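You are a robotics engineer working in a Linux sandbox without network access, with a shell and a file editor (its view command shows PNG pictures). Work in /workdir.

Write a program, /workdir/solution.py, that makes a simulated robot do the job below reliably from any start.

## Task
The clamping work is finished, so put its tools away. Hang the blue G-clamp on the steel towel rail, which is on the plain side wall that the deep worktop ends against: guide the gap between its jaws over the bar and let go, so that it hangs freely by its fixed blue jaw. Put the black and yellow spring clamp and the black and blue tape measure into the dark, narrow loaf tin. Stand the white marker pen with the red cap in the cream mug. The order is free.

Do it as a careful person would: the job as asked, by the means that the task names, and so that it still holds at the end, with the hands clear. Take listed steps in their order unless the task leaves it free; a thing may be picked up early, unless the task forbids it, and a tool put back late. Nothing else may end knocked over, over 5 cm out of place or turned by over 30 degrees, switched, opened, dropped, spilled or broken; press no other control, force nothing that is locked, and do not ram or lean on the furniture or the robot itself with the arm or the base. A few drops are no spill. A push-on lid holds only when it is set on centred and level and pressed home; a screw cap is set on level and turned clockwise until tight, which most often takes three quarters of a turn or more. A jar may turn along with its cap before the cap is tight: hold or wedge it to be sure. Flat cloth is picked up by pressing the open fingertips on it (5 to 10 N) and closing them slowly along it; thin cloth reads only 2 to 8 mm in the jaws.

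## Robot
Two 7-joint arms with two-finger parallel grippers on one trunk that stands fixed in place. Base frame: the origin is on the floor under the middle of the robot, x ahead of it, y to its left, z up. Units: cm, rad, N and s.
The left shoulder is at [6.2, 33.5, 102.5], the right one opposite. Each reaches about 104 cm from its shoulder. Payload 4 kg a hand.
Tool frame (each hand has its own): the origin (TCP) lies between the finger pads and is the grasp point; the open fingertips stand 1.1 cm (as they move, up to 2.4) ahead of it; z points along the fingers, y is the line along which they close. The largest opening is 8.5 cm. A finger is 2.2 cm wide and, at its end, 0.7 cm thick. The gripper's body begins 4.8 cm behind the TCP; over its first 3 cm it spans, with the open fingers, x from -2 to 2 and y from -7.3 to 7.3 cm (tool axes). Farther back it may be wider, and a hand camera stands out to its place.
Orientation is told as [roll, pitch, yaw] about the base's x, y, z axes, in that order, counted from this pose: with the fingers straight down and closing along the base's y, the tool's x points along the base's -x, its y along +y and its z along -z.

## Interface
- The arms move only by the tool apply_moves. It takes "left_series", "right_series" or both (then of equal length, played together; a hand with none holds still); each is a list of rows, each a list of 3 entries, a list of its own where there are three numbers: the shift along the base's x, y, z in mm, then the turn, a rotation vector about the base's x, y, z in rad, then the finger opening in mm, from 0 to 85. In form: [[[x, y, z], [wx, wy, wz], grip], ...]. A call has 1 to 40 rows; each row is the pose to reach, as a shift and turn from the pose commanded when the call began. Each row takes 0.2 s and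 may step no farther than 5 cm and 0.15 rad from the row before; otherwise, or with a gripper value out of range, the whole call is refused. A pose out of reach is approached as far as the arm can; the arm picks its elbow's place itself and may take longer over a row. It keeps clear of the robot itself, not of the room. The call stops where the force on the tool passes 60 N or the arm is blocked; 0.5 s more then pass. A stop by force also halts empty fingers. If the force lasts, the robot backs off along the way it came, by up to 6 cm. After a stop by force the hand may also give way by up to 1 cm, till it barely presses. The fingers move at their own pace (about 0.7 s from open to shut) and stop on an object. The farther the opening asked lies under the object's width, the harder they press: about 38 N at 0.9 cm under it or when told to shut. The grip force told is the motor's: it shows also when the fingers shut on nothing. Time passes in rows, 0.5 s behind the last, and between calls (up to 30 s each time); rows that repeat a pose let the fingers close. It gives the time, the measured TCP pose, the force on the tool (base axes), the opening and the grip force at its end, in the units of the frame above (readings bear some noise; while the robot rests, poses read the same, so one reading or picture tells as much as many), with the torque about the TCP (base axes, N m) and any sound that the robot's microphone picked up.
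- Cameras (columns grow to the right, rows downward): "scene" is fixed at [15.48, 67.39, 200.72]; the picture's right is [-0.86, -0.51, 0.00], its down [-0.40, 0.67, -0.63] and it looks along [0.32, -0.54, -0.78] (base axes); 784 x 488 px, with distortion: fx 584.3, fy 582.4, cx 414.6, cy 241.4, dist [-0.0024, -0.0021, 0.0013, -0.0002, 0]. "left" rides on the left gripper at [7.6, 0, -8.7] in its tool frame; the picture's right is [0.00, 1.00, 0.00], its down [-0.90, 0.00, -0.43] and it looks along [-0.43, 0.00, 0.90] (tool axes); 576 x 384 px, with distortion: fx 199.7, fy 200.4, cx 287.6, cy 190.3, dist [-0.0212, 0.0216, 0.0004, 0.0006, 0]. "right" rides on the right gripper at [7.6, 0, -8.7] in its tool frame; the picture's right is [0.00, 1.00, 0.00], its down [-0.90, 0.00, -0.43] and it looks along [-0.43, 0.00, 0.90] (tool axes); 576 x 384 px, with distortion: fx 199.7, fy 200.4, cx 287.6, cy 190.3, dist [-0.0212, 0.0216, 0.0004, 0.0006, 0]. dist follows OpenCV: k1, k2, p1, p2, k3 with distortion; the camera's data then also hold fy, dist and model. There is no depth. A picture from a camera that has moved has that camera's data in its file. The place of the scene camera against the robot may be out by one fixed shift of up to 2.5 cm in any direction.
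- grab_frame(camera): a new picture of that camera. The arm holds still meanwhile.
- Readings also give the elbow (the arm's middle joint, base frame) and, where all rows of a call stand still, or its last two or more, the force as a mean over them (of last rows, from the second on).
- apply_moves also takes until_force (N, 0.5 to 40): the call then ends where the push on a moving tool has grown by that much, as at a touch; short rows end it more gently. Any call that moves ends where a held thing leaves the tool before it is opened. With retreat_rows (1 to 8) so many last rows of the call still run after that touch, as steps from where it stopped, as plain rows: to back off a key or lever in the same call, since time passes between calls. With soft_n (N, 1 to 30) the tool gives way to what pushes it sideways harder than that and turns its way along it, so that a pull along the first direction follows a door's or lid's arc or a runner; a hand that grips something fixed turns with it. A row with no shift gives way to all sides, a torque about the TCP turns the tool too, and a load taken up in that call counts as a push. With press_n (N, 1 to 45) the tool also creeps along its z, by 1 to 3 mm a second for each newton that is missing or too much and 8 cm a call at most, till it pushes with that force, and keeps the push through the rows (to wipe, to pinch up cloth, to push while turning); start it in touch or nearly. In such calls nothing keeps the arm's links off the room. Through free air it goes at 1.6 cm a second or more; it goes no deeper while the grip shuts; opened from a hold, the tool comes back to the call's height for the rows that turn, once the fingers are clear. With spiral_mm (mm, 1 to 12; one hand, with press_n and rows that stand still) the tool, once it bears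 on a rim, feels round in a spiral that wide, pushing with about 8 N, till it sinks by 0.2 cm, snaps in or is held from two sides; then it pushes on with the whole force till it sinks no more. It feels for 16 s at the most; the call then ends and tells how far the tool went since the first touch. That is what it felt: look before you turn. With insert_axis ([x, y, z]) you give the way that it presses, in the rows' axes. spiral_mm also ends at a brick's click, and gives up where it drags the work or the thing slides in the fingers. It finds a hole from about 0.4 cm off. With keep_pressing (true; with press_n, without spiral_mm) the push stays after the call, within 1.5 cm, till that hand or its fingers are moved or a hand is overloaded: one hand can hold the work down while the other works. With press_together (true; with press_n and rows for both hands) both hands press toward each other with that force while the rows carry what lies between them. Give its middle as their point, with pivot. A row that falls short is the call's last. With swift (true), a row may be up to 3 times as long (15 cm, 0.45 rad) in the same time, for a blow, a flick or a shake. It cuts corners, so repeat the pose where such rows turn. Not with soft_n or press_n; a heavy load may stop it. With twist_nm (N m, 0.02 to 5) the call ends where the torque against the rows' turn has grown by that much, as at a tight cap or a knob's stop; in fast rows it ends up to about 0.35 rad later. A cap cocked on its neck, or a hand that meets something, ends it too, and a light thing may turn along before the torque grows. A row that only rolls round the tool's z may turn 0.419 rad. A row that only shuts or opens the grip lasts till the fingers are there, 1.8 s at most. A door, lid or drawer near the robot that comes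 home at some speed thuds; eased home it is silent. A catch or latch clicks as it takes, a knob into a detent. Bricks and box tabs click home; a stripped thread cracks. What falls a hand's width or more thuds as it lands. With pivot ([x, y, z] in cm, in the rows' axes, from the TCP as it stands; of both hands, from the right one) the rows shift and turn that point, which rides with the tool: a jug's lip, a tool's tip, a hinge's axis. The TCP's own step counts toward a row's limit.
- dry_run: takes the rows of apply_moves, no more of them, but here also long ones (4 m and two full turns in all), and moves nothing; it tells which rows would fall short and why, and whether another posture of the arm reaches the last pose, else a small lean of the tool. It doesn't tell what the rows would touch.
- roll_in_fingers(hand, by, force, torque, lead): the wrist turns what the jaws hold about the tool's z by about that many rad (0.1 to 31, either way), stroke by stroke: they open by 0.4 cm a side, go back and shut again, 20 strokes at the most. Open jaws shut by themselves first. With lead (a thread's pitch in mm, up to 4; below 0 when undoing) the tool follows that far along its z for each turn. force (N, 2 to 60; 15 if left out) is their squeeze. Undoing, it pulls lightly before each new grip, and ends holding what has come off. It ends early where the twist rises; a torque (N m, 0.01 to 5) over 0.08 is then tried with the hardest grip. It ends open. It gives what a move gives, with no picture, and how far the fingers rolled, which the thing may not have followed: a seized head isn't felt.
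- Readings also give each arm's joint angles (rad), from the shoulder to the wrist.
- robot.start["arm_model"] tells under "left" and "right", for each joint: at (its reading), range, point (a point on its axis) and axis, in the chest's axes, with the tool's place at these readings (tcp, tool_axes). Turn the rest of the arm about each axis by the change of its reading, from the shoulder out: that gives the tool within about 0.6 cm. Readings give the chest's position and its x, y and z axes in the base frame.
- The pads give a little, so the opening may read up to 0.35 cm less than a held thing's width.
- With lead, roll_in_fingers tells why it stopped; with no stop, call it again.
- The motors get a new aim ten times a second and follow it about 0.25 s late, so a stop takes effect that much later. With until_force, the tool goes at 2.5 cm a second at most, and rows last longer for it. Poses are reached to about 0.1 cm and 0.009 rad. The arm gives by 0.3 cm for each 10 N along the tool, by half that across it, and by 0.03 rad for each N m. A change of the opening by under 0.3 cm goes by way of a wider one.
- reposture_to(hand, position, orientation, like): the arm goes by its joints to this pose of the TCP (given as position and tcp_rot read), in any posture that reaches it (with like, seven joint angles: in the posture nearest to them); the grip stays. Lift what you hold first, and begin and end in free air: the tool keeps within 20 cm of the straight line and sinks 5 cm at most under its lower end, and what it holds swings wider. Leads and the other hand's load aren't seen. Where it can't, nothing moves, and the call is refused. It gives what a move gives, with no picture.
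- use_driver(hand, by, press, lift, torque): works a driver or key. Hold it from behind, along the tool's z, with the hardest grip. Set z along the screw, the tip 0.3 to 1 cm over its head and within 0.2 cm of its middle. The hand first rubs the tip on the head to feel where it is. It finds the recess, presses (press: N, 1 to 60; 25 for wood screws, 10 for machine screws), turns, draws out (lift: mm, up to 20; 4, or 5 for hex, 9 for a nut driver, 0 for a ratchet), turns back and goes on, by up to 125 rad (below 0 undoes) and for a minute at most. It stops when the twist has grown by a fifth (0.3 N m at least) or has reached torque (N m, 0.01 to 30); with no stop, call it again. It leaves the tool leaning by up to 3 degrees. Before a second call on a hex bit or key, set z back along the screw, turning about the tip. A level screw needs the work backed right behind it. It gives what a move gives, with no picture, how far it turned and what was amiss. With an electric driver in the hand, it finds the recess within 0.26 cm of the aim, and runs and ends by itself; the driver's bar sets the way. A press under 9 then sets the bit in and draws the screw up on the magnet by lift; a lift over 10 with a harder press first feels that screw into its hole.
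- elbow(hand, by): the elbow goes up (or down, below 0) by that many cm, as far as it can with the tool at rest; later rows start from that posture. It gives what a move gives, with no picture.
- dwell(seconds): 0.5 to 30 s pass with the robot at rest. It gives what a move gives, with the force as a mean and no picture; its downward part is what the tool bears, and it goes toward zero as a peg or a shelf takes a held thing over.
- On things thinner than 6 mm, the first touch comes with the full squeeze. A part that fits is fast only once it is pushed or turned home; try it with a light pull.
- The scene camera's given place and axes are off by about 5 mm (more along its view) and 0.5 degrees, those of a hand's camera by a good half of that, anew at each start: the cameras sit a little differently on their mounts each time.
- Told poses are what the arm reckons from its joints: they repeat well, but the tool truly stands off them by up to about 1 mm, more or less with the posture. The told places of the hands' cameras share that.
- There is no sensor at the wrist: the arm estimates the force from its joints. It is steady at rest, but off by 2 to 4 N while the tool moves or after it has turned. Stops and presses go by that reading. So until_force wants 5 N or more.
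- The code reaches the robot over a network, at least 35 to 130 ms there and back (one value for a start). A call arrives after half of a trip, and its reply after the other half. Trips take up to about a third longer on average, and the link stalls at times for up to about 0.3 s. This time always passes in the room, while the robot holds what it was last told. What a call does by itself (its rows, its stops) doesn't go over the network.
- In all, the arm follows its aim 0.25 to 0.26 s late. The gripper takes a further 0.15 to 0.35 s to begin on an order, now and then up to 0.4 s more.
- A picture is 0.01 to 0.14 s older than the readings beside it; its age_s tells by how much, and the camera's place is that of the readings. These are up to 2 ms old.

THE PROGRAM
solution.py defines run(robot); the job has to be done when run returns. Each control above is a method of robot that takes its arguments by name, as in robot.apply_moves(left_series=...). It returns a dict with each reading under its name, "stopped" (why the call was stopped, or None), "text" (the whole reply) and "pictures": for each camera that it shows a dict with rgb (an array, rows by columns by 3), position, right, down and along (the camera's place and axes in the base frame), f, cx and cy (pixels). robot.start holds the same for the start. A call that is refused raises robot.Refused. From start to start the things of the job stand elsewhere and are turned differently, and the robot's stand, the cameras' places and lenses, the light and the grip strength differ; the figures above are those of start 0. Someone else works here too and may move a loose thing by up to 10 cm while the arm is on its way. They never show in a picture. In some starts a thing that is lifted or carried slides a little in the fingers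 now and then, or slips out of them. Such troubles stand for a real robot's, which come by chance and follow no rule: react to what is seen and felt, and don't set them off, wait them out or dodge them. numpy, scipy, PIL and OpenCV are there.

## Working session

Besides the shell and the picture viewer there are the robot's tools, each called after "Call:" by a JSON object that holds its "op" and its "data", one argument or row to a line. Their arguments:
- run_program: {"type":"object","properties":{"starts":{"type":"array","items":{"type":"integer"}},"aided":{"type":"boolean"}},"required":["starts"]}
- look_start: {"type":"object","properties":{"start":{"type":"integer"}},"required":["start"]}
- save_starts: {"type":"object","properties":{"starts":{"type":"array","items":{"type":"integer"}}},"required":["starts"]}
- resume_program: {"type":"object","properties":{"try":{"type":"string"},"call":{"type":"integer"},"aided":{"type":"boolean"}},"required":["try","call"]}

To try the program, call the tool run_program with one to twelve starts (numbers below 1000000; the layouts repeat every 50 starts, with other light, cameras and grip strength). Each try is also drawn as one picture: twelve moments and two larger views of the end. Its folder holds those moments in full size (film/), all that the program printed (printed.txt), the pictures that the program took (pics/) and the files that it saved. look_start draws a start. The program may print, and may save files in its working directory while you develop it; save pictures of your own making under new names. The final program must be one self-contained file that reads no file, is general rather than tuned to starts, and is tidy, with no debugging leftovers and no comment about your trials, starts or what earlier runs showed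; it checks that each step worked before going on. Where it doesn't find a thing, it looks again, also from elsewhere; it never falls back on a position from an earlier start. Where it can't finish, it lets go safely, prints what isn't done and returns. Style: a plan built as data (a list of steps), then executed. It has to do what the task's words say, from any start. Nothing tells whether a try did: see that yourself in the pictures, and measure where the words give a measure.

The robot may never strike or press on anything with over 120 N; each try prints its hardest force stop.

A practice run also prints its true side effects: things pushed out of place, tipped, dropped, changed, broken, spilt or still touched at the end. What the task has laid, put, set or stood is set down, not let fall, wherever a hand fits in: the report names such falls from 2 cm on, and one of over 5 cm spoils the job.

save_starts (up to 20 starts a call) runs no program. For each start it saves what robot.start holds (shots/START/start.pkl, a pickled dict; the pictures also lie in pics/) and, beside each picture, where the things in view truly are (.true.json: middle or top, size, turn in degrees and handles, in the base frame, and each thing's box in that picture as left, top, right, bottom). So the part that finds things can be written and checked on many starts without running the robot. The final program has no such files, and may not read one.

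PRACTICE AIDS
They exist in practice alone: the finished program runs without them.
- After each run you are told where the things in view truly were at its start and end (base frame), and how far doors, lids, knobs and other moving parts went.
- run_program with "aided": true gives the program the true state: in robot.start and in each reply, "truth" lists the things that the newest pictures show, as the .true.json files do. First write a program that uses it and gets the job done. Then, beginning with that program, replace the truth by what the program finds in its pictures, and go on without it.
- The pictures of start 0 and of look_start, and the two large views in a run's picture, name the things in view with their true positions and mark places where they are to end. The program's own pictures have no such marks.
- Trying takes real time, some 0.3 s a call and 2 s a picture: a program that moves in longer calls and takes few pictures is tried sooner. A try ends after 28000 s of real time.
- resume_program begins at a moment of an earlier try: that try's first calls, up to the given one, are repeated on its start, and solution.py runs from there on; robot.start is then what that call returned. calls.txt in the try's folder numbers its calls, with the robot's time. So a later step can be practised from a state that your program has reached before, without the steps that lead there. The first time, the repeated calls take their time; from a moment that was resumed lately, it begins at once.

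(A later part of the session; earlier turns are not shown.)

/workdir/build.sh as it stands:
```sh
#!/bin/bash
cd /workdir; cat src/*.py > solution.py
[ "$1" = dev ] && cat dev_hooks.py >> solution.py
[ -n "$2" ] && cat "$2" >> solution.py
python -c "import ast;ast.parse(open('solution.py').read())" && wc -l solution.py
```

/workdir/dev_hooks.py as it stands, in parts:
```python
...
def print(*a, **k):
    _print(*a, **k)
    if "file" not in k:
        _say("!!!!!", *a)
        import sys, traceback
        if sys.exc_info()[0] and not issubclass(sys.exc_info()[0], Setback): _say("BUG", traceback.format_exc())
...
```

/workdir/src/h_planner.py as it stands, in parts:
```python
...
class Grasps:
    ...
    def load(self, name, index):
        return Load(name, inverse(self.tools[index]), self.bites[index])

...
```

Call:
{"op": "run_program", "data": {
  "starts": [339,300,301,323,324,326,331,333,336,337,307,315],
  "aided": false
}}

```text
start 339: the program ran to its end; ended at 492 s after 204 calls; force stops 0; side effects: none; picture: runs/037_start339/film.png
truly, at the start (base frame, cm): spring clamp middle [49.6, 45.0, 91.2], turned -39.0 degrees; loaf tin middle [52.3, 59.4, 93.5], turned -45.0 degrees; tape measure middle [39.6, 52.7, 93.3], turned 45.0 degrees; marker pen middle [26.8, 69.3, 90.9], turned -57.0 degrees; mug top [34.7, 76.6, 90.7], turned -34.0 degrees; g clamp middle [75.0, 24.4, 91.3], turned -11.0 degrees; towel rail top [69.0, -33.6, 110.7], turned -45.0 degrees; mug middle [36.2, 75.6, 94.7], turned -34.0 degrees; 13 amp fuse middle [48.7, 75.3, 90.3], turned 35.0 degrees; flat bit middle [67.1, 59.7, 90.3], turned -5.0 degrees; left batten screw middle [76.0, 52.0, 93.2], turned -45.0 degrees
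truly, at the end (base frame, cm): spring clamp middle [49.1, 60.5, 91.6], turned 133.0 degrees; loaf tin middle [52.4, 59.6, 93.5], turned -46.0 degrees; tape measure middle [58.4, 53.9, 93.7], turned 46.0 degrees; marker pen middle [34.3, 76.9, 97.4], turned 5.0 degrees; g clamp middle [77.1, -26.0, 103.2], turned -69.0 degrees; towel rail top [69.0, -33.6, 110.7], turned -45.0 degrees
truly, parts that move: top tool drawer slides from 0 (shut) to 420 (open) mm: 0 at the start, 0 to 0 on the way, 0 at the end; spare battery release button turns from 0 (shut) to 14 (open) degrees: -0 at the start, -0 to -0 on the way, -0 at the end; second tool drawer slides from 0 (shut) to 420 (open) mm: 0 at the start, 0 to 0 on the way, 0 at the end; meter dial turns from 0 (shut) to 165 (open) degrees: 0 at the start, 0 to 0 on the way, 0 at the end
All the tools are put away.

start 300: the program ran to its end; ended at 413 s after 176 calls; force stops 0; side effects: none; picture: runs/037_start300/film.png
truly, at the start (base frame, cm): spring clamp middle [77.7, 9.8, 91.2], turned -90.0 degrees; loaf tin middle [89.0, 20.0, 93.5], turned -90.0 degrees; tape measure middle [74.1, 25.3, 93.3], turned 121.0 degrees; marker pen middle [75.3, 48.5, 90.9], turned -52.0 degrees; mug top [88.0, 42.0, 90.7], turned 90.0 degrees; g clamp middle [80.9, -6.9, 91.3], turned -168.0 degrees; towel rail top [35.0, -57.5, 110.7], turned -90.0 degrees
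truly, at the end (base frame, cm): spring clamp middle [89.3, 22.2, 91.7], turned 83.0 degrees; loaf tin middle [89.2, 20.0, 93.5], turned -91.0 degrees; tape measure middle [88.9, 11.4, 93.7], turned 176.0 degrees; marker pen middle [89.2, 40.9, 97.3], turned -39.0 degrees; mug top [88.0, 42.0, 90.7], turned 90.0 degrees; g clamp middle [44.8, -58.0, 103.2], turned 73.0 degrees; towel rail top [35.0, -57.5, 110.7], turned -90.0 degrees
truly, parts that move: top tool drawer slides from 0 (shut) to 420 (open) mm: 0 at the start, 0 to 0 on the way, 0 at the end; spare battery release button turns from 0 (shut) to 14 (open) degrees: -0 at the start, -0 to -0 on the way, -0 at the end; meter dial turns from 0 (shut) to 165 (open) degrees: 0 at the start, 0 to 0 on the way, 0 at the end
All the tools are put away.

start 301: the program ran to its end; ended at 534 s after 215 calls; force stops 0; side effects: none; picture: runs/037_start301/film.png
truly, at the start (base frame, cm): spring clamp middle [71.7, 21.3, 91.2], turned 29.0 degrees; loaf tin middle [62.9, 41.7, 93.5], turned -45.0 degrees; tape measure middle [47.6, 34.5, 93.3], turned 10.0 degrees; marker pen middle [40.6, 49.9, 90.9], turned 132.0 degrees; mug top [46.7, 56.6, 90.7], turned 135.0 degrees; g clamp middle [86.6, 11.4, 91.3], turned -82.0 degrees; towel rail top [79.5, -51.3, 110.7], turned -45.0 degrees; mug middle [45.4, 57.8, 94.7], turned 135.0 degrees
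truly, at the end (base frame, cm): spring clamp middle [66.8, 42.2, 91.6], turned -40.0 degrees; loaf tin middle [62.8, 41.8, 93.5], turned -45.0 degrees; tape measure middle [56.2, 47.2, 93.7], turned 46.0 degrees; marker pen middle [46.4, 56.4, 97.4], turned 101.0 degrees; g clamp middle [70.1, -61.5, 103.2], turned -138.0 degrees; towel rail top [79.5, -51.3, 110.7], turned -45.0 degrees
truly, parts that move: spare battery release button turns from 0 (shut) to 14 (open) degrees: -0 at the start, -0 to -0 on the way, -0 at the end; meter dial turns from 0 (shut) to 165 (open) degrees: 0 at the start, 0 to 0 on the way, 0 at the end; top tool drawer slides from 0 (shut) to 420 (open) mm: 0 at the start, 0 to 0 on the way, 0 at the end; cleaning cupboard left door turns from 0 (shut) to 100 (open) degrees: 0 at the start, 0 to 0 on the way, 0 at the end
put the spring clamp into the loaf tin: the spring clamp is no longer where it was
All the tools are put away.

start 323: the program ran to its end; ended at 494 s after 200 calls; force stops 0; side effects: none; picture: runs/037_start323/film.png
truly, at the start (base frame, cm): spring clamp middle [55.9, -3.9, 91.2], turned 87.0 degrees; loaf tin middle [69.0, 10.0, 93.5], turned -90.0 degrees; tape measure middle [55.6, 17.7, 93.3], turned -46.0 degrees; marker pen middle [55.4, 27.2, 90.9], turned -4.0 degrees; mug top [64.9, 52.8, 90.7], turned 4.0 degrees; g clamp middle [62.9, -30.3, 91.3], turned -148.0 degrees; towel rail top [15.0, -67.5, 110.7], turned -90.0 degrees
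truly, at the end (base frame, cm): spring clamp middle [67.6, 11.9, 91.6], turned 88.0 degrees; loaf tin middle [69.2, 9.6, 93.5], turned -89.0 degrees; tape measure middle [69.5, 0.7, 93.7], turned 1.0 degrees; marker pen middle [65.0, 52.5, 97.4], turned -35.0 degrees; mug top [64.9, 52.8, 90.7], turned 4.0 degrees; g clamp middle [16.8, -68.0, 103.2], turned -73.0 degrees; towel rail top [15.0, -67.5, 110.7], turned -90.0 degrees
truly, parts that move: spare battery release button turns from 0 (shut) to 14 (open) degrees: -0 at the start, -0 to -0 on the way, -0 at the end; meter dial turns from 0 (shut) to 165 (open) degrees: 0 at the start, 0 to 0 on the way, 0 at the end; spray bottle trigger turns from 0 (shut) to 20 (open) degrees: -0 at the start, -0 to -0 on the way, -0 at the end; top tool drawer slides from 0 (shut) to 420 (open) mm: 0 at the start, 0 to 0 on the way, 0 at the end
All the tools are put away.

start 324: the program ran to its end; ended at 511 s after 204 calls; force stops 0; side effects: none; picture: runs/037_start324/film.png
truly, at the start (base frame, cm): spring clamp middle [51.5, 44.2, 91.2], turned -45.0 degrees; loaf tin middle [52.3, 59.4, 93.5], turned -45.0 degrees; tape measure middle [28.3, 63.0, 93.3], turned 18.0 degrees; marker pen middle [19.7, 76.2, 90.9], turned 117.0 degrees; mug top [35.8, 71.7, 90.7], turned 68.0 degrees; g clamp middle [72.7, 31.0, 91.3], turned 3.0 degrees; towel rail top [69.0, -33.6, 110.7], turned -45.0 degrees; mug middle [36.4, 73.4, 94.7], turned 68.0 degrees; 13 amp fuse middle [48.7, 75.3, 90.3], turned 35.0 degrees
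truly, at the end (base frame, cm): spring clamp middle [48.8, 60.9, 91.6], turned 130.0 degrees; loaf tin middle [51.9, 59.8, 93.5], turned -45.0 degrees; tape measure middle [57.6, 54.0, 93.7], turned -138.0 degrees; marker pen middle [36.9, 71.5, 97.0], turned -11.0 degrees; mug top [35.8, 71.7, 90.7], turned 68.0 degrees; g clamp middle [77.0, -26.4, 103.2], turned -168.0 degrees; towel rail top [69.0, -33.6, 110.7], turned -45.0 degrees
truly, parts that move: spare battery release button turns from 0 (shut) to 14 (open) degrees: -0 at the start, -0 to -0 on the way, -0 at the end; top tool drawer slides from 0 (shut) to 420 (open) mm: 0 at the start, 0 to 0 on the way, 0 at the end; meter dial turns from 0 (shut) to 165 (open) degrees: 0 at the start, 0 to 0 on the way, 0 at the end; spray bottle trigger turns from 0 (shut) to 20 (open) degrees: -0 at the start, -0 to -0 on the way, -0 at the end
All the tools are put away.

start 326: the program ran to its end; ended at 411 s after 172 calls; force stops 0; side effects: none; picture: runs/037_start326/film.png
truly, at the start (base frame, cm): spring clamp middle [55.0, 33.6, 91.2], turned -45.0 degrees; loaf tin middle [55.8, 48.8, 93.5], turned -45.0 degrees; tape measure middle [37.3, 48.7, 93.3], turned 114.0 degrees; marker pen middle [22.1, 66.3, 90.9], turned 27.0 degrees; mug top [37.7, 68.5, 90.7], turned -141.0 degrees; g clamp middle [66.4, 23.6, 91.3], turned 47.0 degrees; towel rail top [72.5, -44.2, 110.7], turned -45.0 degrees
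truly, at the end (base frame, cm): spring clamp middle [56.7, 46.1, 91.7], turned 129.0 degrees; loaf tin middle [55.9, 48.8, 93.5], turned -45.0 degrees; tape measure middle [50.4, 54.3, 94.9], turned 133.0 degrees; marker pen middle [39.1, 67.8, 97.2], turned -26.0 degrees; mug top [37.7, 68.5, 90.7], turned -141.0 degrees; g clamp middle [62.4, -54.9, 103.2], turned -27.0 degrees; towel rail top [72.5, -44.2, 110.7], turned -45.0 degrees
truly, parts that move: spare battery release button turns from 0 (shut) to 14 (open) degrees: -0 at the start, -0 to -0 on the way, -0 at the end; meter dial turns from 0 (shut) to 165 (open) degrees: 0 at the start, 0 to 0 on the way, 0 at the end; top tool drawer slides from 0 (shut) to 420 (open) mm: 0 at the start, 0 to 0 on the way, 0 at the end
All the tools are put away.

start 331: the program ran to its end; ended at 505 s after 212 calls; force stops 0; side effects: none; picture: runs/037_start331/film.png
truly, at the start (base frame, cm): spring clamp middle [62.1, 19.5, 91.2], turned -45.0 degrees; loaf tin middle [62.9, 34.6, 93.5], turned -45.0 degrees; tape measure middle [45.6, 28.3, 93.3], turned 132.0 degrees; marker pen middle [41.2, 40.4, 90.9], turned -54.0 degrees; mug top [35.6, 58.8, 90.7], turned 64.0 degrees; g clamp middle [84.3, 2.4, 91.3], turned 171.0 degrees; towel rail top [79.5, -58.3, 110.7], turned -45.0 degrees
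truly, at the end (base frame, cm): spring clamp middle [62.5, 37.6, 91.7], turned -47.0 degrees; loaf tin middle [63.0, 34.8, 93.5], turned -45.0 degrees; tape measure middle [67.3, 29.3, 97.0], turned 134.0 degrees; marker pen middle [35.6, 58.6, 97.4], turned -32.0 degrees; g clamp middle [80.0, -58.6, 103.2], turned -54.0 degrees; towel rail top [79.5, -58.3, 110.7], turned -45.0 degrees
truly, parts that move: meter dial turns from 0 (shut) to 165 (open) degrees: 0 at the start, 0 to 0 on the way, 0 at the end; top tool drawer slides from 0 (shut) to 420 (open) mm: 0 at the start, 0 to 0 on the way, 0 at the end; second tool drawer slides from 0 (shut) to 420 (open) mm: 0 at the start, 0 to 0 on the way, 0 at the end; spare battery release button turns from 0 (shut) to 14 (open) degrees: -0 at the start, -0 to -0 on the way, -0 at the end; spray bottle trigger turns from 0 (shut) to 20 (open) degrees: -0 at the start, -0 to -0 on the way, -0 at the end
put the tape measure into the loaf tin: the left hand met something 3.1 cm before its aim
put the tape measure into the loaf tin: the left hand met something 3.1 cm before its aim
All the tools are put away.

start 333: the program ran to its end; ended at 504 s after 215 calls; force stops 0; side effects: none; picture: runs/037_start333/film.png
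truly, at the start (base frame, cm): spring clamp middle [70.3, 26.0, 91.2], turned -47.0 degrees; loaf tin middle [70.0, 41.7, 93.5], turned -45.0 degrees; tape measure middle [53.4, 38.6, 93.3], turned 135.0 degrees; marker pen middle [35.8, 51.1, 90.9], turned 127.0 degrees; mug top [46.3, 58.6, 90.7], turned -126.0 degrees; g clamp middle [88.7, 17.3, 91.3], turned -157.0 degrees; towel rail top [86.6, -51.3, 110.7], turned -45.0 degrees; mug middle [45.3, 57.2, 94.7], turned -126.0 degrees
truly, at the end (base frame, cm): spring clamp middle [73.8, 40.9, 91.6], turned -44.0 degrees; loaf tin middle [70.2, 41.5, 93.5], turned -45.0 degrees; tape measure middle [65.7, 46.6, 93.7], turned 135.0 degrees; marker pen middle [46.3, 59.2, 97.4], turned 94.0 degrees; mug top [46.3, 58.6, 90.7], turned -126.0 degrees; g clamp middle [87.4, -51.5, 103.2], turned -118.0 degrees; towel rail top [86.6, -51.3, 110.7], turned -45.0 degrees
truly, parts that move: spare battery release button turns from 0 (shut) to 14 (open) degrees: -0 at the start, -0 to -0 on the way, -0 at the end; meter dial turns from 0 (shut) to 165 (open) degrees: 0 at the start, 0 to 0 on the way, 0 at the end; top tool drawer slides from 0 (shut) to 420 (open) mm: 0 at the start, 0 to 0 on the way, 0 at the end; second tool drawer slides from 0 (shut) to 420 (open) mm: 0 at the start, 0 to 0 on the way, 0 at the end; cleaning cupboard left door turns from 0 (shut) to 100 (open) degrees: 0 at the start, 0 to 0 on the way, 0 at the end
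put the tape measure into the loaf tin: the loaf tin is no longer where it was
put the tape measure into the loaf tin: the loaf tin is no longer where it was
All the tools are put away.

start 336: the program ran to its end; ended at 515 s after 207 calls; force stops 0; side effects: none; picture: runs/037_start336/film.png
truly, at the start (base frame, cm): spring clamp middle [55.0, 26.6, 91.2], turned -45.0 degrees; loaf tin middle [55.8, 41.7, 93.5], turned -45.0 degrees; tape measure middle [42.8, 38.2, 93.3], turned -176.0 degrees; marker pen middle [29.1, 48.7, 90.9], turned -52.0 degrees; mug top [35.7, 60.2, 90.7], turned -179.0 degrees; g clamp middle [75.7, 8.3, 91.3], turned 53.0 degrees; towel rail top [72.5, -51.2, 110.7], turned -45.0 degrees; mug middle [33.9, 60.2, 94.7], turned -179.0 degrees; 13 amp fuse middle [52.2, 57.6, 90.3], turned 35.0 degrees
truly, at the end (base frame, cm): spring clamp middle [59.7, 41.4, 91.6], turned -47.0 degrees; loaf tin middle [56.2, 42.1, 93.5], turned -47.0 degrees; tape measure middle [50.8, 48.4, 93.7], turned -134.0 degrees; marker pen middle [37.3, 59.2, 97.3], turned -39.0 degrees; g clamp middle [72.7, -51.8, 103.2], turned -52.0 degrees; towel rail top [72.5, -51.2, 110.7], turned -45.0 degrees
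truly, parts that move: spare battery release button turns from 0 (shut) to 14 (open) degrees: -0 at the start, -0 to -0 on the way, -0 at the end; meter dial turns from 0 (shut) to 165 (open) degrees: 0 at the start, 0 to 0 on the way, 0 at the end; top tool drawer slides from 0 (shut) to 420 (open) mm: 0 at the start, 0 to 0 on the way, 0 at the end; cleaning cupboard left door turns from 0 (shut) to 100 (open) degrees: 0 at the start, 0 to 0 on the way, 0 at the end
hang the G-clamp on the towel rail: the G-clamp left the fingers
All the tools are put away.

start 337: the program ran to its end; ended at 671 s after 291 calls; force stops 0; side effects: tape measure on the floor; driver was pushed out of place; picture: runs/037_start337/film.png
truly, at the start (base frame, cm): spring clamp middle [62.1, 19.5, 91.2], turned -45.0 degrees; loaf tin middle [62.9, 34.7, 93.5], turned -45.0 degrees; tape measure middle [52.0, 29.4, 93.3], turned 166.0 degrees; marker pen middle [41.3, 36.4, 90.9], turned 88.0 degrees; mug top [31.9, 58.3, 90.7], turned 102.0 degrees; g clamp middle [82.3, 5.7, 91.3], turned 111.0 degrees; towel rail top [79.6, -58.3, 110.7], turned -45.0 degrees; 13 amp fuse middle [59.3, 50.5, 90.3], turned 35.0 degrees; mug middle [31.5, 60.1, 94.7], turned 102.0 degrees
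truly, at the end (base frame, cm): spring clamp middle [65.6, 34.0, 91.6], turned -49.0 degrees; loaf tin middle [62.9, 34.7, 93.5], turned -45.0 degrees; tape measure middle [29.3, -12.5, 3.3], turned -136.0 degrees; marker pen middle [30.9, 59.5, 97.2], turned 119.0 degrees; g clamp middle [79.6, -58.9, 103.2], turned -47.0 degrees; towel rail top [79.6, -58.3, 110.7], turned -45.0 degrees; mug middle [31.5, 60.1, 94.7], turned 102.0 degrees
truly, parts that move: spare battery release button turns from 0 (shut) to 14 (open) degrees: -0 at the start, -0 to -0 on the way, -0 at the end; top tool drawer slides from 0 (shut) to 420 (open) mm: 0 at the start, 0 to 0 on the way, 0 at the end; meter dial turns from 0 (shut) to 165 (open) degrees: 0 at the start, 0 to 0 on the way, 0 at the end; direction switch slides from -4 (shut) to 4 (open) mm: -0 at the start, -2.4 to -0 on the way, -2.4 at the end; driver trigger slides from 0 (shut) to 8 (open) mm: -0 at the start, -0 to -0 on the way, -0 at the end; driver chuck turns from 0 (shut) to 360 (open) degrees: -0 at the start, -0 to -0 on the way, 0 at the end; battery release button turns from 0 (shut) to 14 (open) degrees: -0 at the start, -0 to -0 on the way, -0 at the end; second tool drawer slides from 0 (shut) to 420 (open) mm: 0 at the start, 0 to 0 on the way, 0 at the end
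put the tape measure into the loaf tin: the tape measure left the fingers
put the tape measure into the loaf tin: the tape measure was not found
stand the marker pen in the mug: the marker pen is no longer where it was
put the tape measure into the loaf tin: the tape measure was not found
put the tape measure into the loaf tin: the tape measure was not found
Not done: put the tape measure into the loaf tin

start 307: the program ran to its end; ended at 450 s after 197 calls; force stops 0; side effects: none; picture: runs/037_start307/film.png
truly, at the start (base frame, cm): spring clamp middle [38.3, 41.1, 91.2], turned 152.0 degrees; loaf tin middle [41.7, 55.9, 93.5], turned -45.0 degrees; tape measure middle [26.8, 52.3, 93.3], turned -25.0 degrees; marker pen middle [19.4, 64.8, 90.9], turned 76.0 degrees; mug top [8.0, 79.9, 90.7], turned -40.0 degrees; g clamp middle [60.7, 27.2, 91.3], turned -121.0 degrees; towel rail top [58.4, -37.1, 110.7], turned -45.0 degrees; flat bit middle [56.5, 56.2, 90.3], turned -5.0 degrees; 13 amp fuse middle [38.1, 71.7, 90.3], turned 35.0 degrees; scorched heating element middle [52.7, 71.9, 91.4], turned -75.0 degrees
truly, at the end (base frame, cm): spring clamp middle [42.4, 59.6, 91.6], turned -41.0 degrees; loaf tin middle [41.9, 56.1, 93.5], turned -44.0 degrees; tape measure middle [47.5, 49.5, 93.7], turned 41.0 degrees; marker pen middle [8.5, 79.9, 97.4], turned 169.0 degrees; mug top [8.0, 79.9, 90.7], turned -40.0 degrees; g clamp middle [54.9, -41.3, 103.2], turned -113.0 degrees; towel rail top [58.4, -37.1, 110.7], turned -45.0 degrees
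truly, parts that move: spare battery release button turns from 0 (shut) to 14 (open) degrees: -0 at the start, -0 to -0 on the way, -0 at the end; meter dial turns from 0 (shut) to 165 (open) degrees: 0 at the start, 0 to 0 on the way, 0 at the end; top tool drawer slides from 0 (shut) to 420 (open) mm: 0 at the start, 0 to 0 on the way, 0 at the end; second tool drawer slides from 0 (shut) to 420 (open) mm: 0 at the start, 0 to 0 on the way, 0 at the end; spray bottle trigger turns from 0 (shut) to 20 (open) degrees: -0 at the start, -0 to -0 on the way, -0 at the end
All the tools are put away.

start 315: the program ran to its end; ended at 442 s after 183 calls; force stops 0; side effects: none; picture: runs/037_start315/film.png
truly, at the start (base frame, cm): spring clamp middle [48.0, 47.8, 91.2], turned -45.0 degrees; loaf tin middle [48.8, 62.9, 93.5], turned -45.0 degrees; tape measure middle [29.9, 60.9, 93.3], turned -143.0 degrees; marker pen middle [21.7, 72.2, 90.9], turned -1.0 degrees; mug top [26.8, 88.0, 90.7], turned -135.0 degrees; g clamp middle [66.5, 32.8, 91.3], turned 173.0 degrees; towel rail top [65.4, -30.1, 110.7], turned -45.0 degrees
truly, at the end (base frame, cm): spring clamp middle [46.2, 63.9, 91.6], turned 129.0 degrees; loaf tin middle [48.8, 63.0, 93.5], turned -45.0 degrees; tape measure middle [54.8, 57.5, 93.7], turned 46.0 degrees; marker pen middle [26.4, 88.1, 97.4], turned 18.0 degrees; g clamp middle [69.5, -26.6, 103.2], turned -74.0 degrees; towel rail top [65.4, -30.1, 110.7], turned -45.0 degrees
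truly, parts that move: spare battery release button turns from 0 (shut) to 14 (open) degrees: -0 at the start, -0 to -0 on the way, -0 at the end; spray bottle trigger turns from 0 (shut) to 20 (open) degrees: -0 at the start, -0 to -0 on the way, -0 at the end; top tool drawer slides from 0 (shut) to 420 (open) mm: 0 at the start, 0 to 0 on the way, 0 at the end; second tool drawer slides from 0 (shut) to 420 (open) mm: 0 at the start, 0 to 0 on the way, 0 at the end; meter dial turns from 0 (shut) to 165 (open) degrees: 0 at the start, 0 to 0 on the way, 0 at the end
put the spring clamp into the loaf tin: the spring clamp is no longer where it was
All the tools are put away.
```

View /workdir/runs/037_start337/film.png

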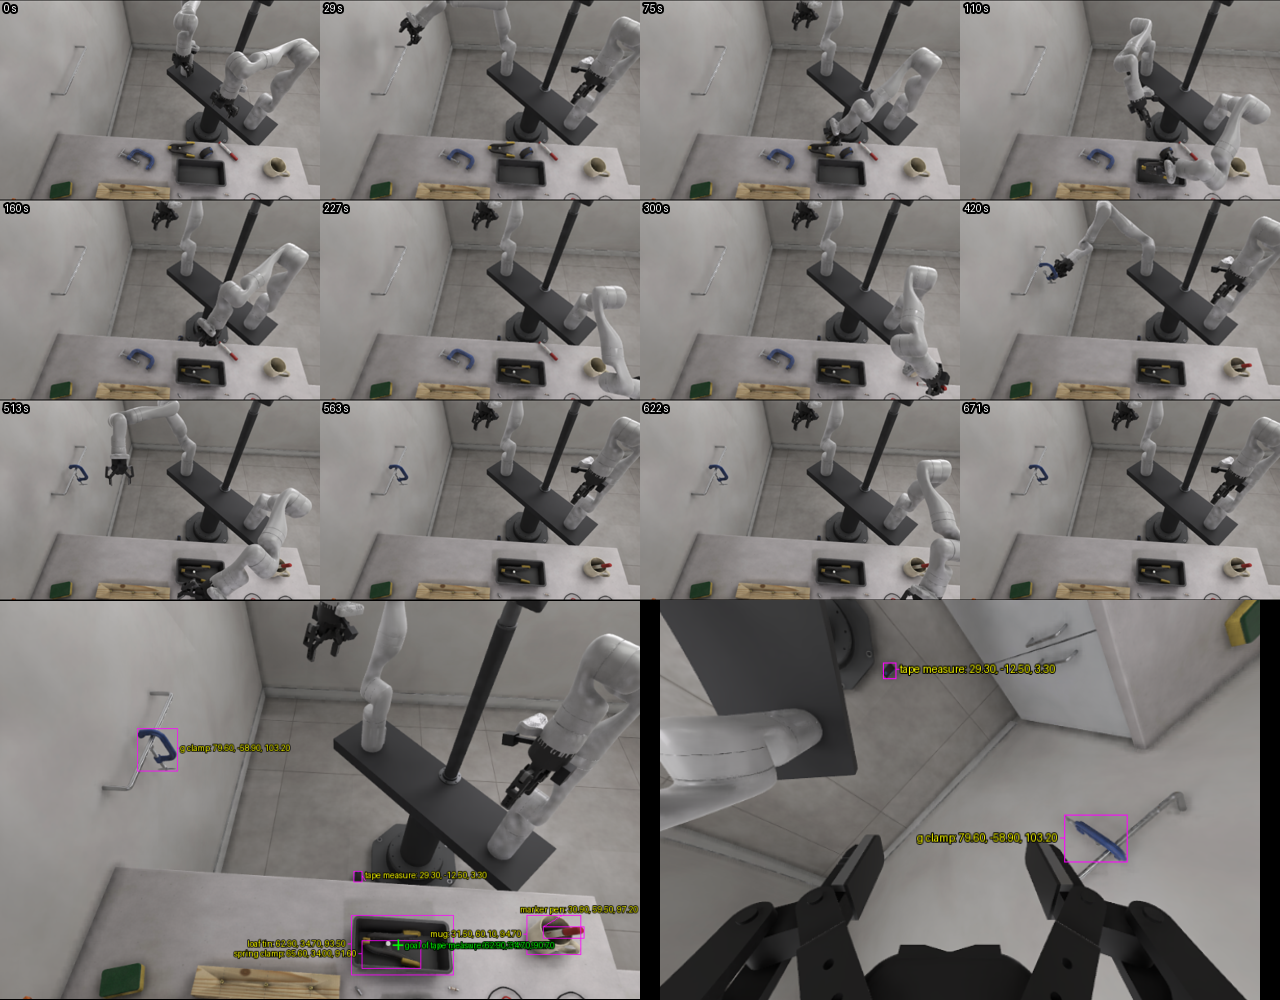

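View /workdir/runs/037_start331/film.png

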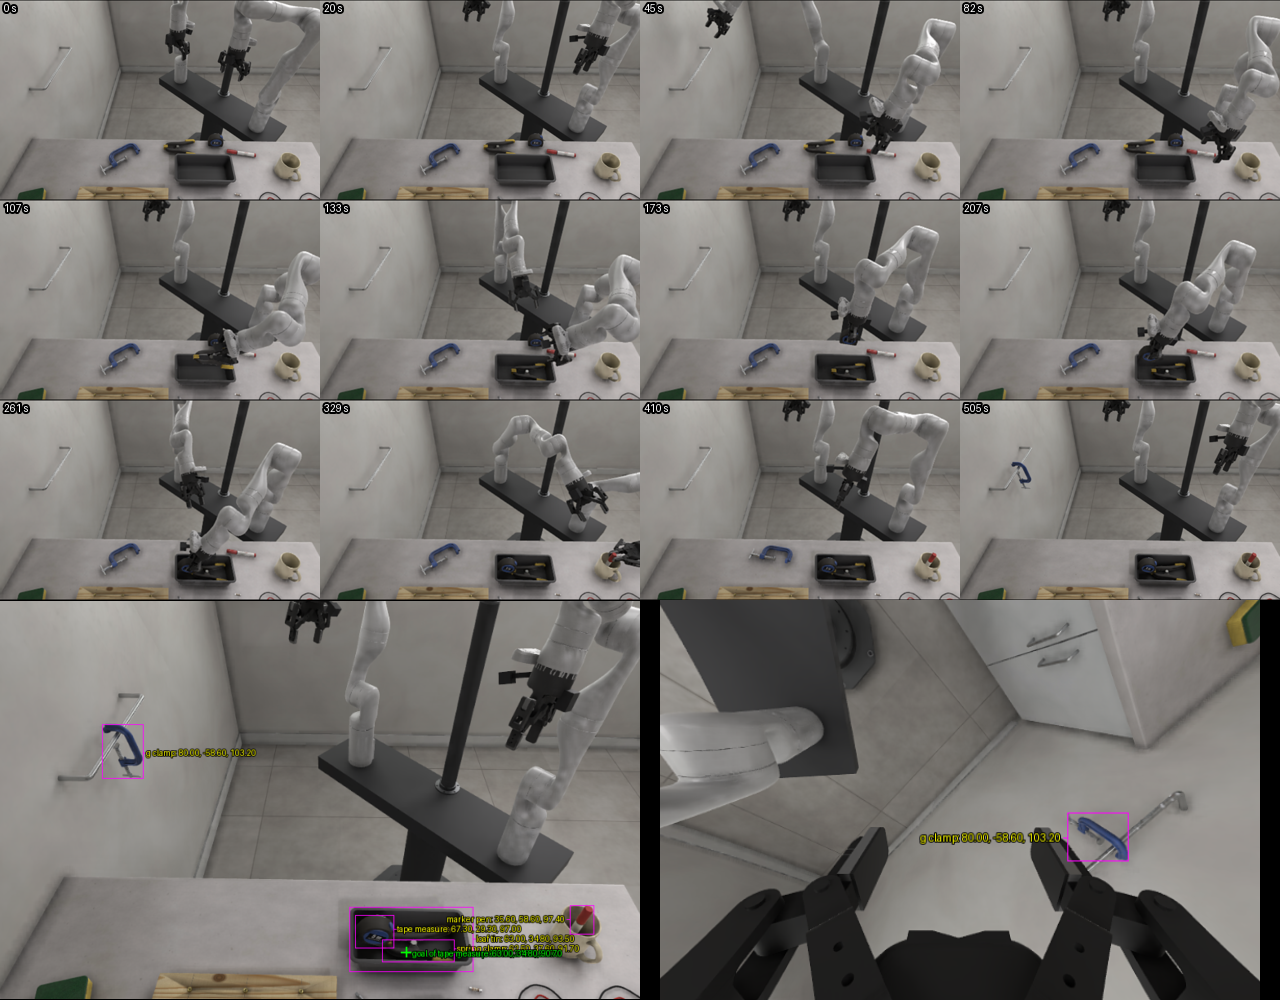

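```bash
cd /workdir; ls runs/037_start337 runs/037_start337/film; ls runs/037_start337/pics | grep png | tr '\n' ' '; head -c 1500 runs/037_start337/calls.txt; cat mkres.py mont.py
```

```text
runs/037_start337:
calls.txt
film
film.png
pics
printed.txt
solution.py

runs/037_start337/film:
00_0s.png
01_29s.png
02_75s.png
03_110s.png
04_160s.png
05_227s.png
06_300s.png
07_420s.png
08_513s.png
09_563s.png
10_622s.png
11_671s.png
000_left.png 000_right.png 000_scene.png 001_scene.png 007_scene.png 009_right.png 012_right.png 016_right.png 019_left.png 023_left.png 028_left.png 031_left.png 038_left.png 042_left.png 048_left.png 055_left.png 056_right.png 063_left.png 064_right.png 070_left.png 075_left.png 079_left.png 085_left.png 090_scene.png 093_left.png 096_left.png 098_left.png 102_left.png 104_left.png 107_left.png 112_left.png 114_left.png 118_left.png 122_left.png 125_left.png 126_scene.png 129_left.png 134_left.png 136_left.png 142_left.png 145_left.png 150_left.png 152_left.png 155_left.png 161_left.png 174_left.png 175_right.png 181_left.png 182_right.png 189_left.png 197_right.png 201_right.png 206_right.png 217_left.png 218_right.png 232_right.png 235_scene.png 238_left.png 240_left.png 243_left.png 247_left.png 249_left.png 252_right.png 255_left.png 257_left.png 258_scene.png 261_left.png 262_scene.png 264_left.png 265_scene.png 269_left.png 270_scene.png 273_left.png 274_scene.png 277_left.png 283_scene.png 285_left.png 287_left.png 289_left.png 292_left.png 294_left.png 297_left.png 302_left.png 305_left.png 306_scene.png 309_left.png 310_scene.png 313_left.png 314_scene.png 318_left.png 319_scene.png 322_left.png 324_left.png 327_left.png 1 0.6 s grab_frame
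2 11.6 s reposture_to
3 14.1 s reposture_to
4 17.4 s reposture_to
5 17.4 s grab_frame
6 20.1 s reposture_to
7 20.1 s grab_frame
8 23.5 s reposture_to
9 23.6 s grab_frame
10 26.8 s reposture_to
11 29.1 s reposture_to
12 29.2 s grab_frame
13 31.4 s reposture_to
14 33.0 s reposture_to
15 33.0 s grab_frame
16 36.5 s reposture_to
17 38.7 s reposture_to
18 38.8 s grab_frame
19 42.5 s reposture_to
20 44.0 s reposture_to
21 45.5 s reposture_to
22 45.6 s grab_frame
23 49.3 s reposture_to
24 49.3 s grab_frame
25 62.9 s reposture_to
26 65.2 s reposture_to
27 66.6 s reposture_to
28 68.2 s reposture_to
29 68.3 s grab_frame
30 71.2 s apply_moves
31 74.9 s apply_moves
32 74.9 s grab_frame
33 78.3 s apply_moves
34 79.9 s apply_moves
35 82.2 s apply_moves
36 84.0 s apply_moves
37 84.1 s grab_frame
38 98.3 s reposture_to
39 100.5 s reposture_to
40 103.5 s reposture_to
41 105.4 s reposture_to
42 105.5 s grab_frame
43 105.6 s grab_frame
44 107.5 s apply_moves
45 109.6 s apply_moves
46 111.7 s apply_moves
47 117.7 s apply_moves
48 117.7 s grab_frame
49 117.8 s grab_frame
50 119.5 s apply_moves
51 122.6 s apply_moves
52 124.4 s apply_moves
53 127.2 s reposture_to
54 127.3 s grab_frame
55 133.7 s reposture_to
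56 135.8 s reposture_to
57 138.9 s reposture_to
58 138.9 s grab_frame
59 141.7 s apply_moves
60 145.3 s apply_moves
61 145.4 s grab_frame
62 149.3 s apply_moves
63 150.9 s apply_moves
64 153.2 s apply_moves
65 155.0 s apply_moves
66 155.0 s grab_frame
67 159.9 s reposture_to# mkres.py RUN rec when exp.py  -> builds solution.py that resumes with the state of a record and runs experiment(job)
import sys,pickle,glob,base64,subprocess
d=sorted(glob.glob(f'runs/{sys.argv[1]}') or glob.glob(f'runs/{sys.argv[1]}*'))[-1]; recs=pickle.load(open(d+'/recs.pkl','rb')); st=recs[int(sys.argv[2])][sys.argv[3]]; start=pickle.load(open(d+'/start.pkl','rb'))
blob=base64.b64encode(pickle.dumps((start,st))).decode()
open('/tmp/res.py','w').write(open(sys.argv[4]).read()+f'''
import base64 as _b64
def _run(robot):
    start, st = _pickle.loads(_b64.b64decode("{blob}"))
    now = dict(robot.start); robot.start = start
    job = Job(robot); rig = job.rig
    rig.readings.update(st["readings"]); rig.readings.update(now)
    job.scene.poses = dict(st["poses"]); job.scene.last_seen = dict(st["poses"]); job.scene.homes = dict(st["homes"]); rig.scene_shift = st["shift"]
    if st["rail"] is not None: job.scene.rail = st["rail"]; job.scene.outline_bench()
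    rig.loads = {{h: Load(n, P.copy(), st.get('bites',{{}}).get(h,0.8)) for h, (n, P) in st["loads"].items()}}
    for h in HANDS: rig.grips[h] = 0.0 if h in rig.loads else WIDE_OPEN
    experiment(job)
''')
print(subprocess.run(['./build.sh','dev','/tmp/res.py'],capture_output=True,text=True))
import sys,cv2,numpy as np
def mont(files,out,cols,scale=1.0,labels=None):
    ims=[cv2.imread(f) if isinstance(f,str) else f for f in files]
    ims=[cv2.resize(i,None,fx=scale,fy=scale,interpolation=cv2.INTER_AREA if scale<1 else cv2.INTER_CUBIC) for i in ims]
    h=max(i.shape[0] for i in ims);w=max(i.shape[1] for i in ims)
    rows=(len(ims)+cols-1)//cols
    M=np.zeros((rows*h,cols*w,3),np.uint8)
    for k,i in enumerate(ims):
        y,x=k//cols*h,k%cols*w
        M[y:y+i.shape[0],x:x+i.shape[1]]=i
        if labels: cv2.putText(M,str(labels[k]),(x+4,y+16),0,0.55,(0,255,255),2)
    cv2.imwrite(out,M)
if __name__=='__main__':
    out,cols,scale=sys.argv[1],int(sys.argv[2]),float(sys.argv[3])
    fs=sys.argv[4:]
    mont(fs,out,cols,scale,[f.split('/')[-1][:-4] for f in fs])
```

```bash
cd /workdir && sed -n 55,135p runs/037_start337/calls.txt | tr '\n' ';'; p=runs/037_start337/pics; python mont.py view/a.png 3 0.9 $p/075_left.png $p/079_left.png $p/085_left.png $p/090_scene.png $p/093_left.png $p/096_left.png; cat $p/085_left.json | head -50 | tr -d ' \n'
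```

```text
55 133.7 s reposture_to;56 135.8 s reposture_to;57 138.9 s reposture_to;58 138.9 s grab_frame;59 141.7 s apply_moves;60 145.3 s apply_moves;61 145.4 s grab_frame;62 149.3 s apply_moves;63 150.9 s apply_moves;64 153.2 s apply_moves;65 155.0 s apply_moves;66 155.0 s grab_frame;67 159.9 s reposture_to;68 161.2 s dwell;69 162.6 s apply_moves;70 162.6 s grab_frame;71 166.3 s apply_moves;72 168.4 s reposture_to;73 168.5 s grab_frame;74 171.9 s reposture_to;75 172.0 s grab_frame;76 176.1 s reposture_to;77 176.1 s grab_frame;78 179.9 s reposture_to;79 181.7 s reposture_to;80 181.7 s grab_frame;81 185.1 s reposture_to;82 185.2 s grab_frame;83 188.1 s reposture_to;84 190.2 s reposture_to;85 190.2 s grab_frame;86 199.3 s reposture_to;87 201.1 s reposture_to;88 203.1 s reposture_to;89 203.1 s grab_frame;90 209.0 s reposture_to;91 209.0 s grab_frame;92 211.8 s reposture_to;93 214.5 s reposture_to;94 214.6 s grab_frame;95 217.6 s reposture_to;96 219.2 s reposture_to;97 220.9 s reposture_to;98 220.9 s grab_frame;99 227.2 s reposture_to;100 227.2 s grab_frame;101 227.4 s grab_frame;102 232.9 s reposture_to;103 234.9 s reposture_to;104 235.0 s grab_frame;105 239.8 s reposture_to;106 241.3 s reposture_to;107 242.3 s reposture_to;108 242.3 s grab_frame;109 247.1 s reposture_to;110 247.1 s grab_frame;111 251.4 s reposture_to;112 253.1 s reposture_to;113 255.4 s reposture_to;114 257.0 s reposture_to;115 257.1 s grab_frame;116 259.8 s apply_moves;117 263.5 s apply_moves;118 263.5 s grab_frame;119 265.6 s apply_moves;120 267.3 s apply_moves;121 268.9 s reposture_to;122 269.0 s grab_frame;123 273.6 s reposture_to;124 273.9 s grab_frame;125 276.5 s apply_moves;126 280.2 s apply_moves;127 280.2 s grab_frame;128 283.8 s apply_moves;129 285.3 s apply_moves;130 287.5 s apply_moves;131 289.3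 s apply_moves;132 289.3 s grab_frame;133 295.8 s reposture_to;134 297.9 s reposture_to;135 299.9 s reposture_to;{"position":[56.36,29.63,119.0],"right":[-0.3029,-0.953,-0.0006],"down":[-0.9528,0.3028,0.0237],"along":[-0.0224,0.0077,-0.9998],"f":199.7,"cx":287.6,"cy":190.3,"fy":200.4,"dist":[-0.0212,0.0216,0.0004,0.0006,0],"model":"radial","age_s":0.131}
```

View /workdir/view/a.png

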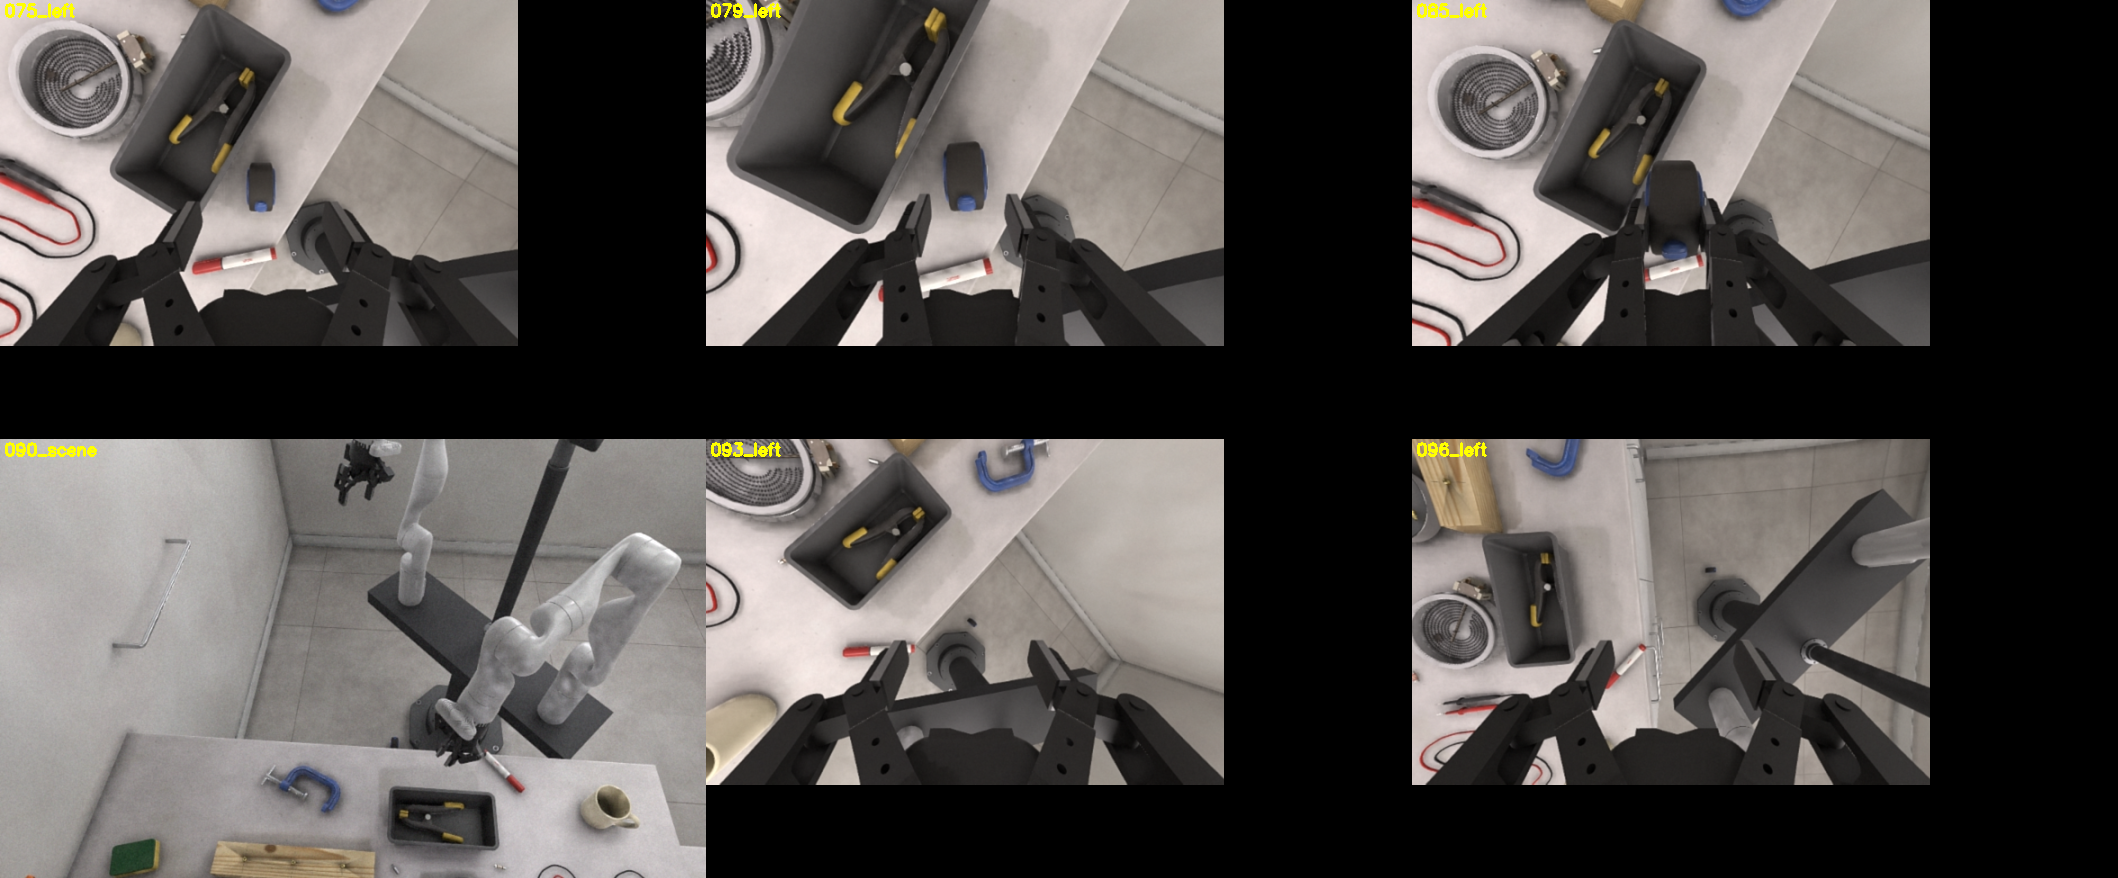

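```bash
cd /workdir && p=runs/037_start337/pics; python - <<'EOF'
import json,glob,numpy as np
for f in sorted(glob.glob('/workdir/runs/037_start337/pics/*_left.json')):
    n=int(f.split('/')[-1][:3])
    if 90<n<135 or n>235:
        d=json.load(open(f)); print(n,np.round(d['position']),np.round(d['along'],2),end=' | ')
EOF
python mont.py view/a.png 5 0.6 $p/{112,114,118,122,125,129,134,247,249,255,257,261,264,269,273,277,305,309,313,318}_left.png
```

```text
93 [ 53.  29. 130.] [-0.11 -0.27 -0.96] | 96 [ 46.  15. 131.] [-0.11  0.09 -0.99] | 98 [ 45.  45. 130.] [-0.14 -0.34 -0.93] | 102 [ 69.  16. 132.] [ 0.12  0.27 -0.96] | 104 [ 73.  41. 129.] [ 0.03  0.49 -0.87] | 107 [ 62.  -9. 129.] [ 0.25 -0.1  -0.96] | 112 [ 44.  74. 130.] [ 0.15 -0.39 -0.91] | 114 [ 67.  67. 130.] [-0.02  0.42 -0.91] | 118 [ 83.  44. 132.] [ 0.42 -0.38 -0.82] | 122 [ 15.  75. 128.] [ 0.19 -0.07 -0.98] | 125 [ 41.  81. 115.] [-0.82  0.19 -0.55] | 129 [ 44.  94. 129.] [ 0.02  0.01 -1.  ] | 134 [ 15. 114. 128.] [-0.18  0.46 -0.87] | 238 [ 57.  26. 131.] [ 0.31  0.29 -0.91] | 240 [ 44.  16. 132.] [ 0.27  0.26 -0.93] | 243 [ 45.  45. 129.] [ 0.21  0.37 -0.91] | 247 [ 70.  19. 128.] [ 0.04  0.19 -0.98] | 249 [ 73.  50. 131.] [ 0.01 -0.06 -1.  ] | 255 [ 43.  75. 128.] [-0.05 -0.2  -0.98] | 257 [ 10.  76. 117.] [ 0.82  0.16 -0.55] | 261 [ 70.  66. 132.] [ 0.18  0.09 -0.98] | 264 [ 80.  47. 130.] [ 0.34 -0.35 -0.88] | 269 [ 15.  75. 131.] [ 0.09 -0.07 -0.99] | 273 [ 33.  94. 126.] [ 0.45  0.1  -0.89] | 277 [ 60.  83. 135.] [ 0.25  0.16 -0.95] | 285 [ 59.  28. 130.] [-0.2  -0.07 -0.98] | 287 [ 45.  15. 129.] [-0.17  0.1  -0.98] | 289 [ 45.  45. 129.] [-0.03 -0.33 -0.94] | 292 [ 72.  17. 132.] [-0.03  0.07 -1.  ] | 294 [ 71.  46. 131.] [-0.09  0.08 -0.99] | 297 [ 67. -11. 129.] [ 0.11 -0.12 -0.99] | 302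 [ 45.  76. 131.] [-0.02 -0.06 -1.  ] | 305 [ 11.  75. 117.] [ 0.1   0.17 -0.98] | 309 [ 61.  63. 125.] [ 0.1   0.38 -0.92] | 313 [ 86.  45. 129.] [ 0.37  0.38 -0.85] | 318 [ 15.  75. 131.] [-0.39 -0.02 -0.92] | 322 [ 39.  92. 127.] [ 0.19  0.24 -0.95] | 324 [ 16. 111. 129.] [ 0.37  0.43 -0.82] | 327 [ 24. 110. 120.] [-0.59  0.55 -0.59] | 
```

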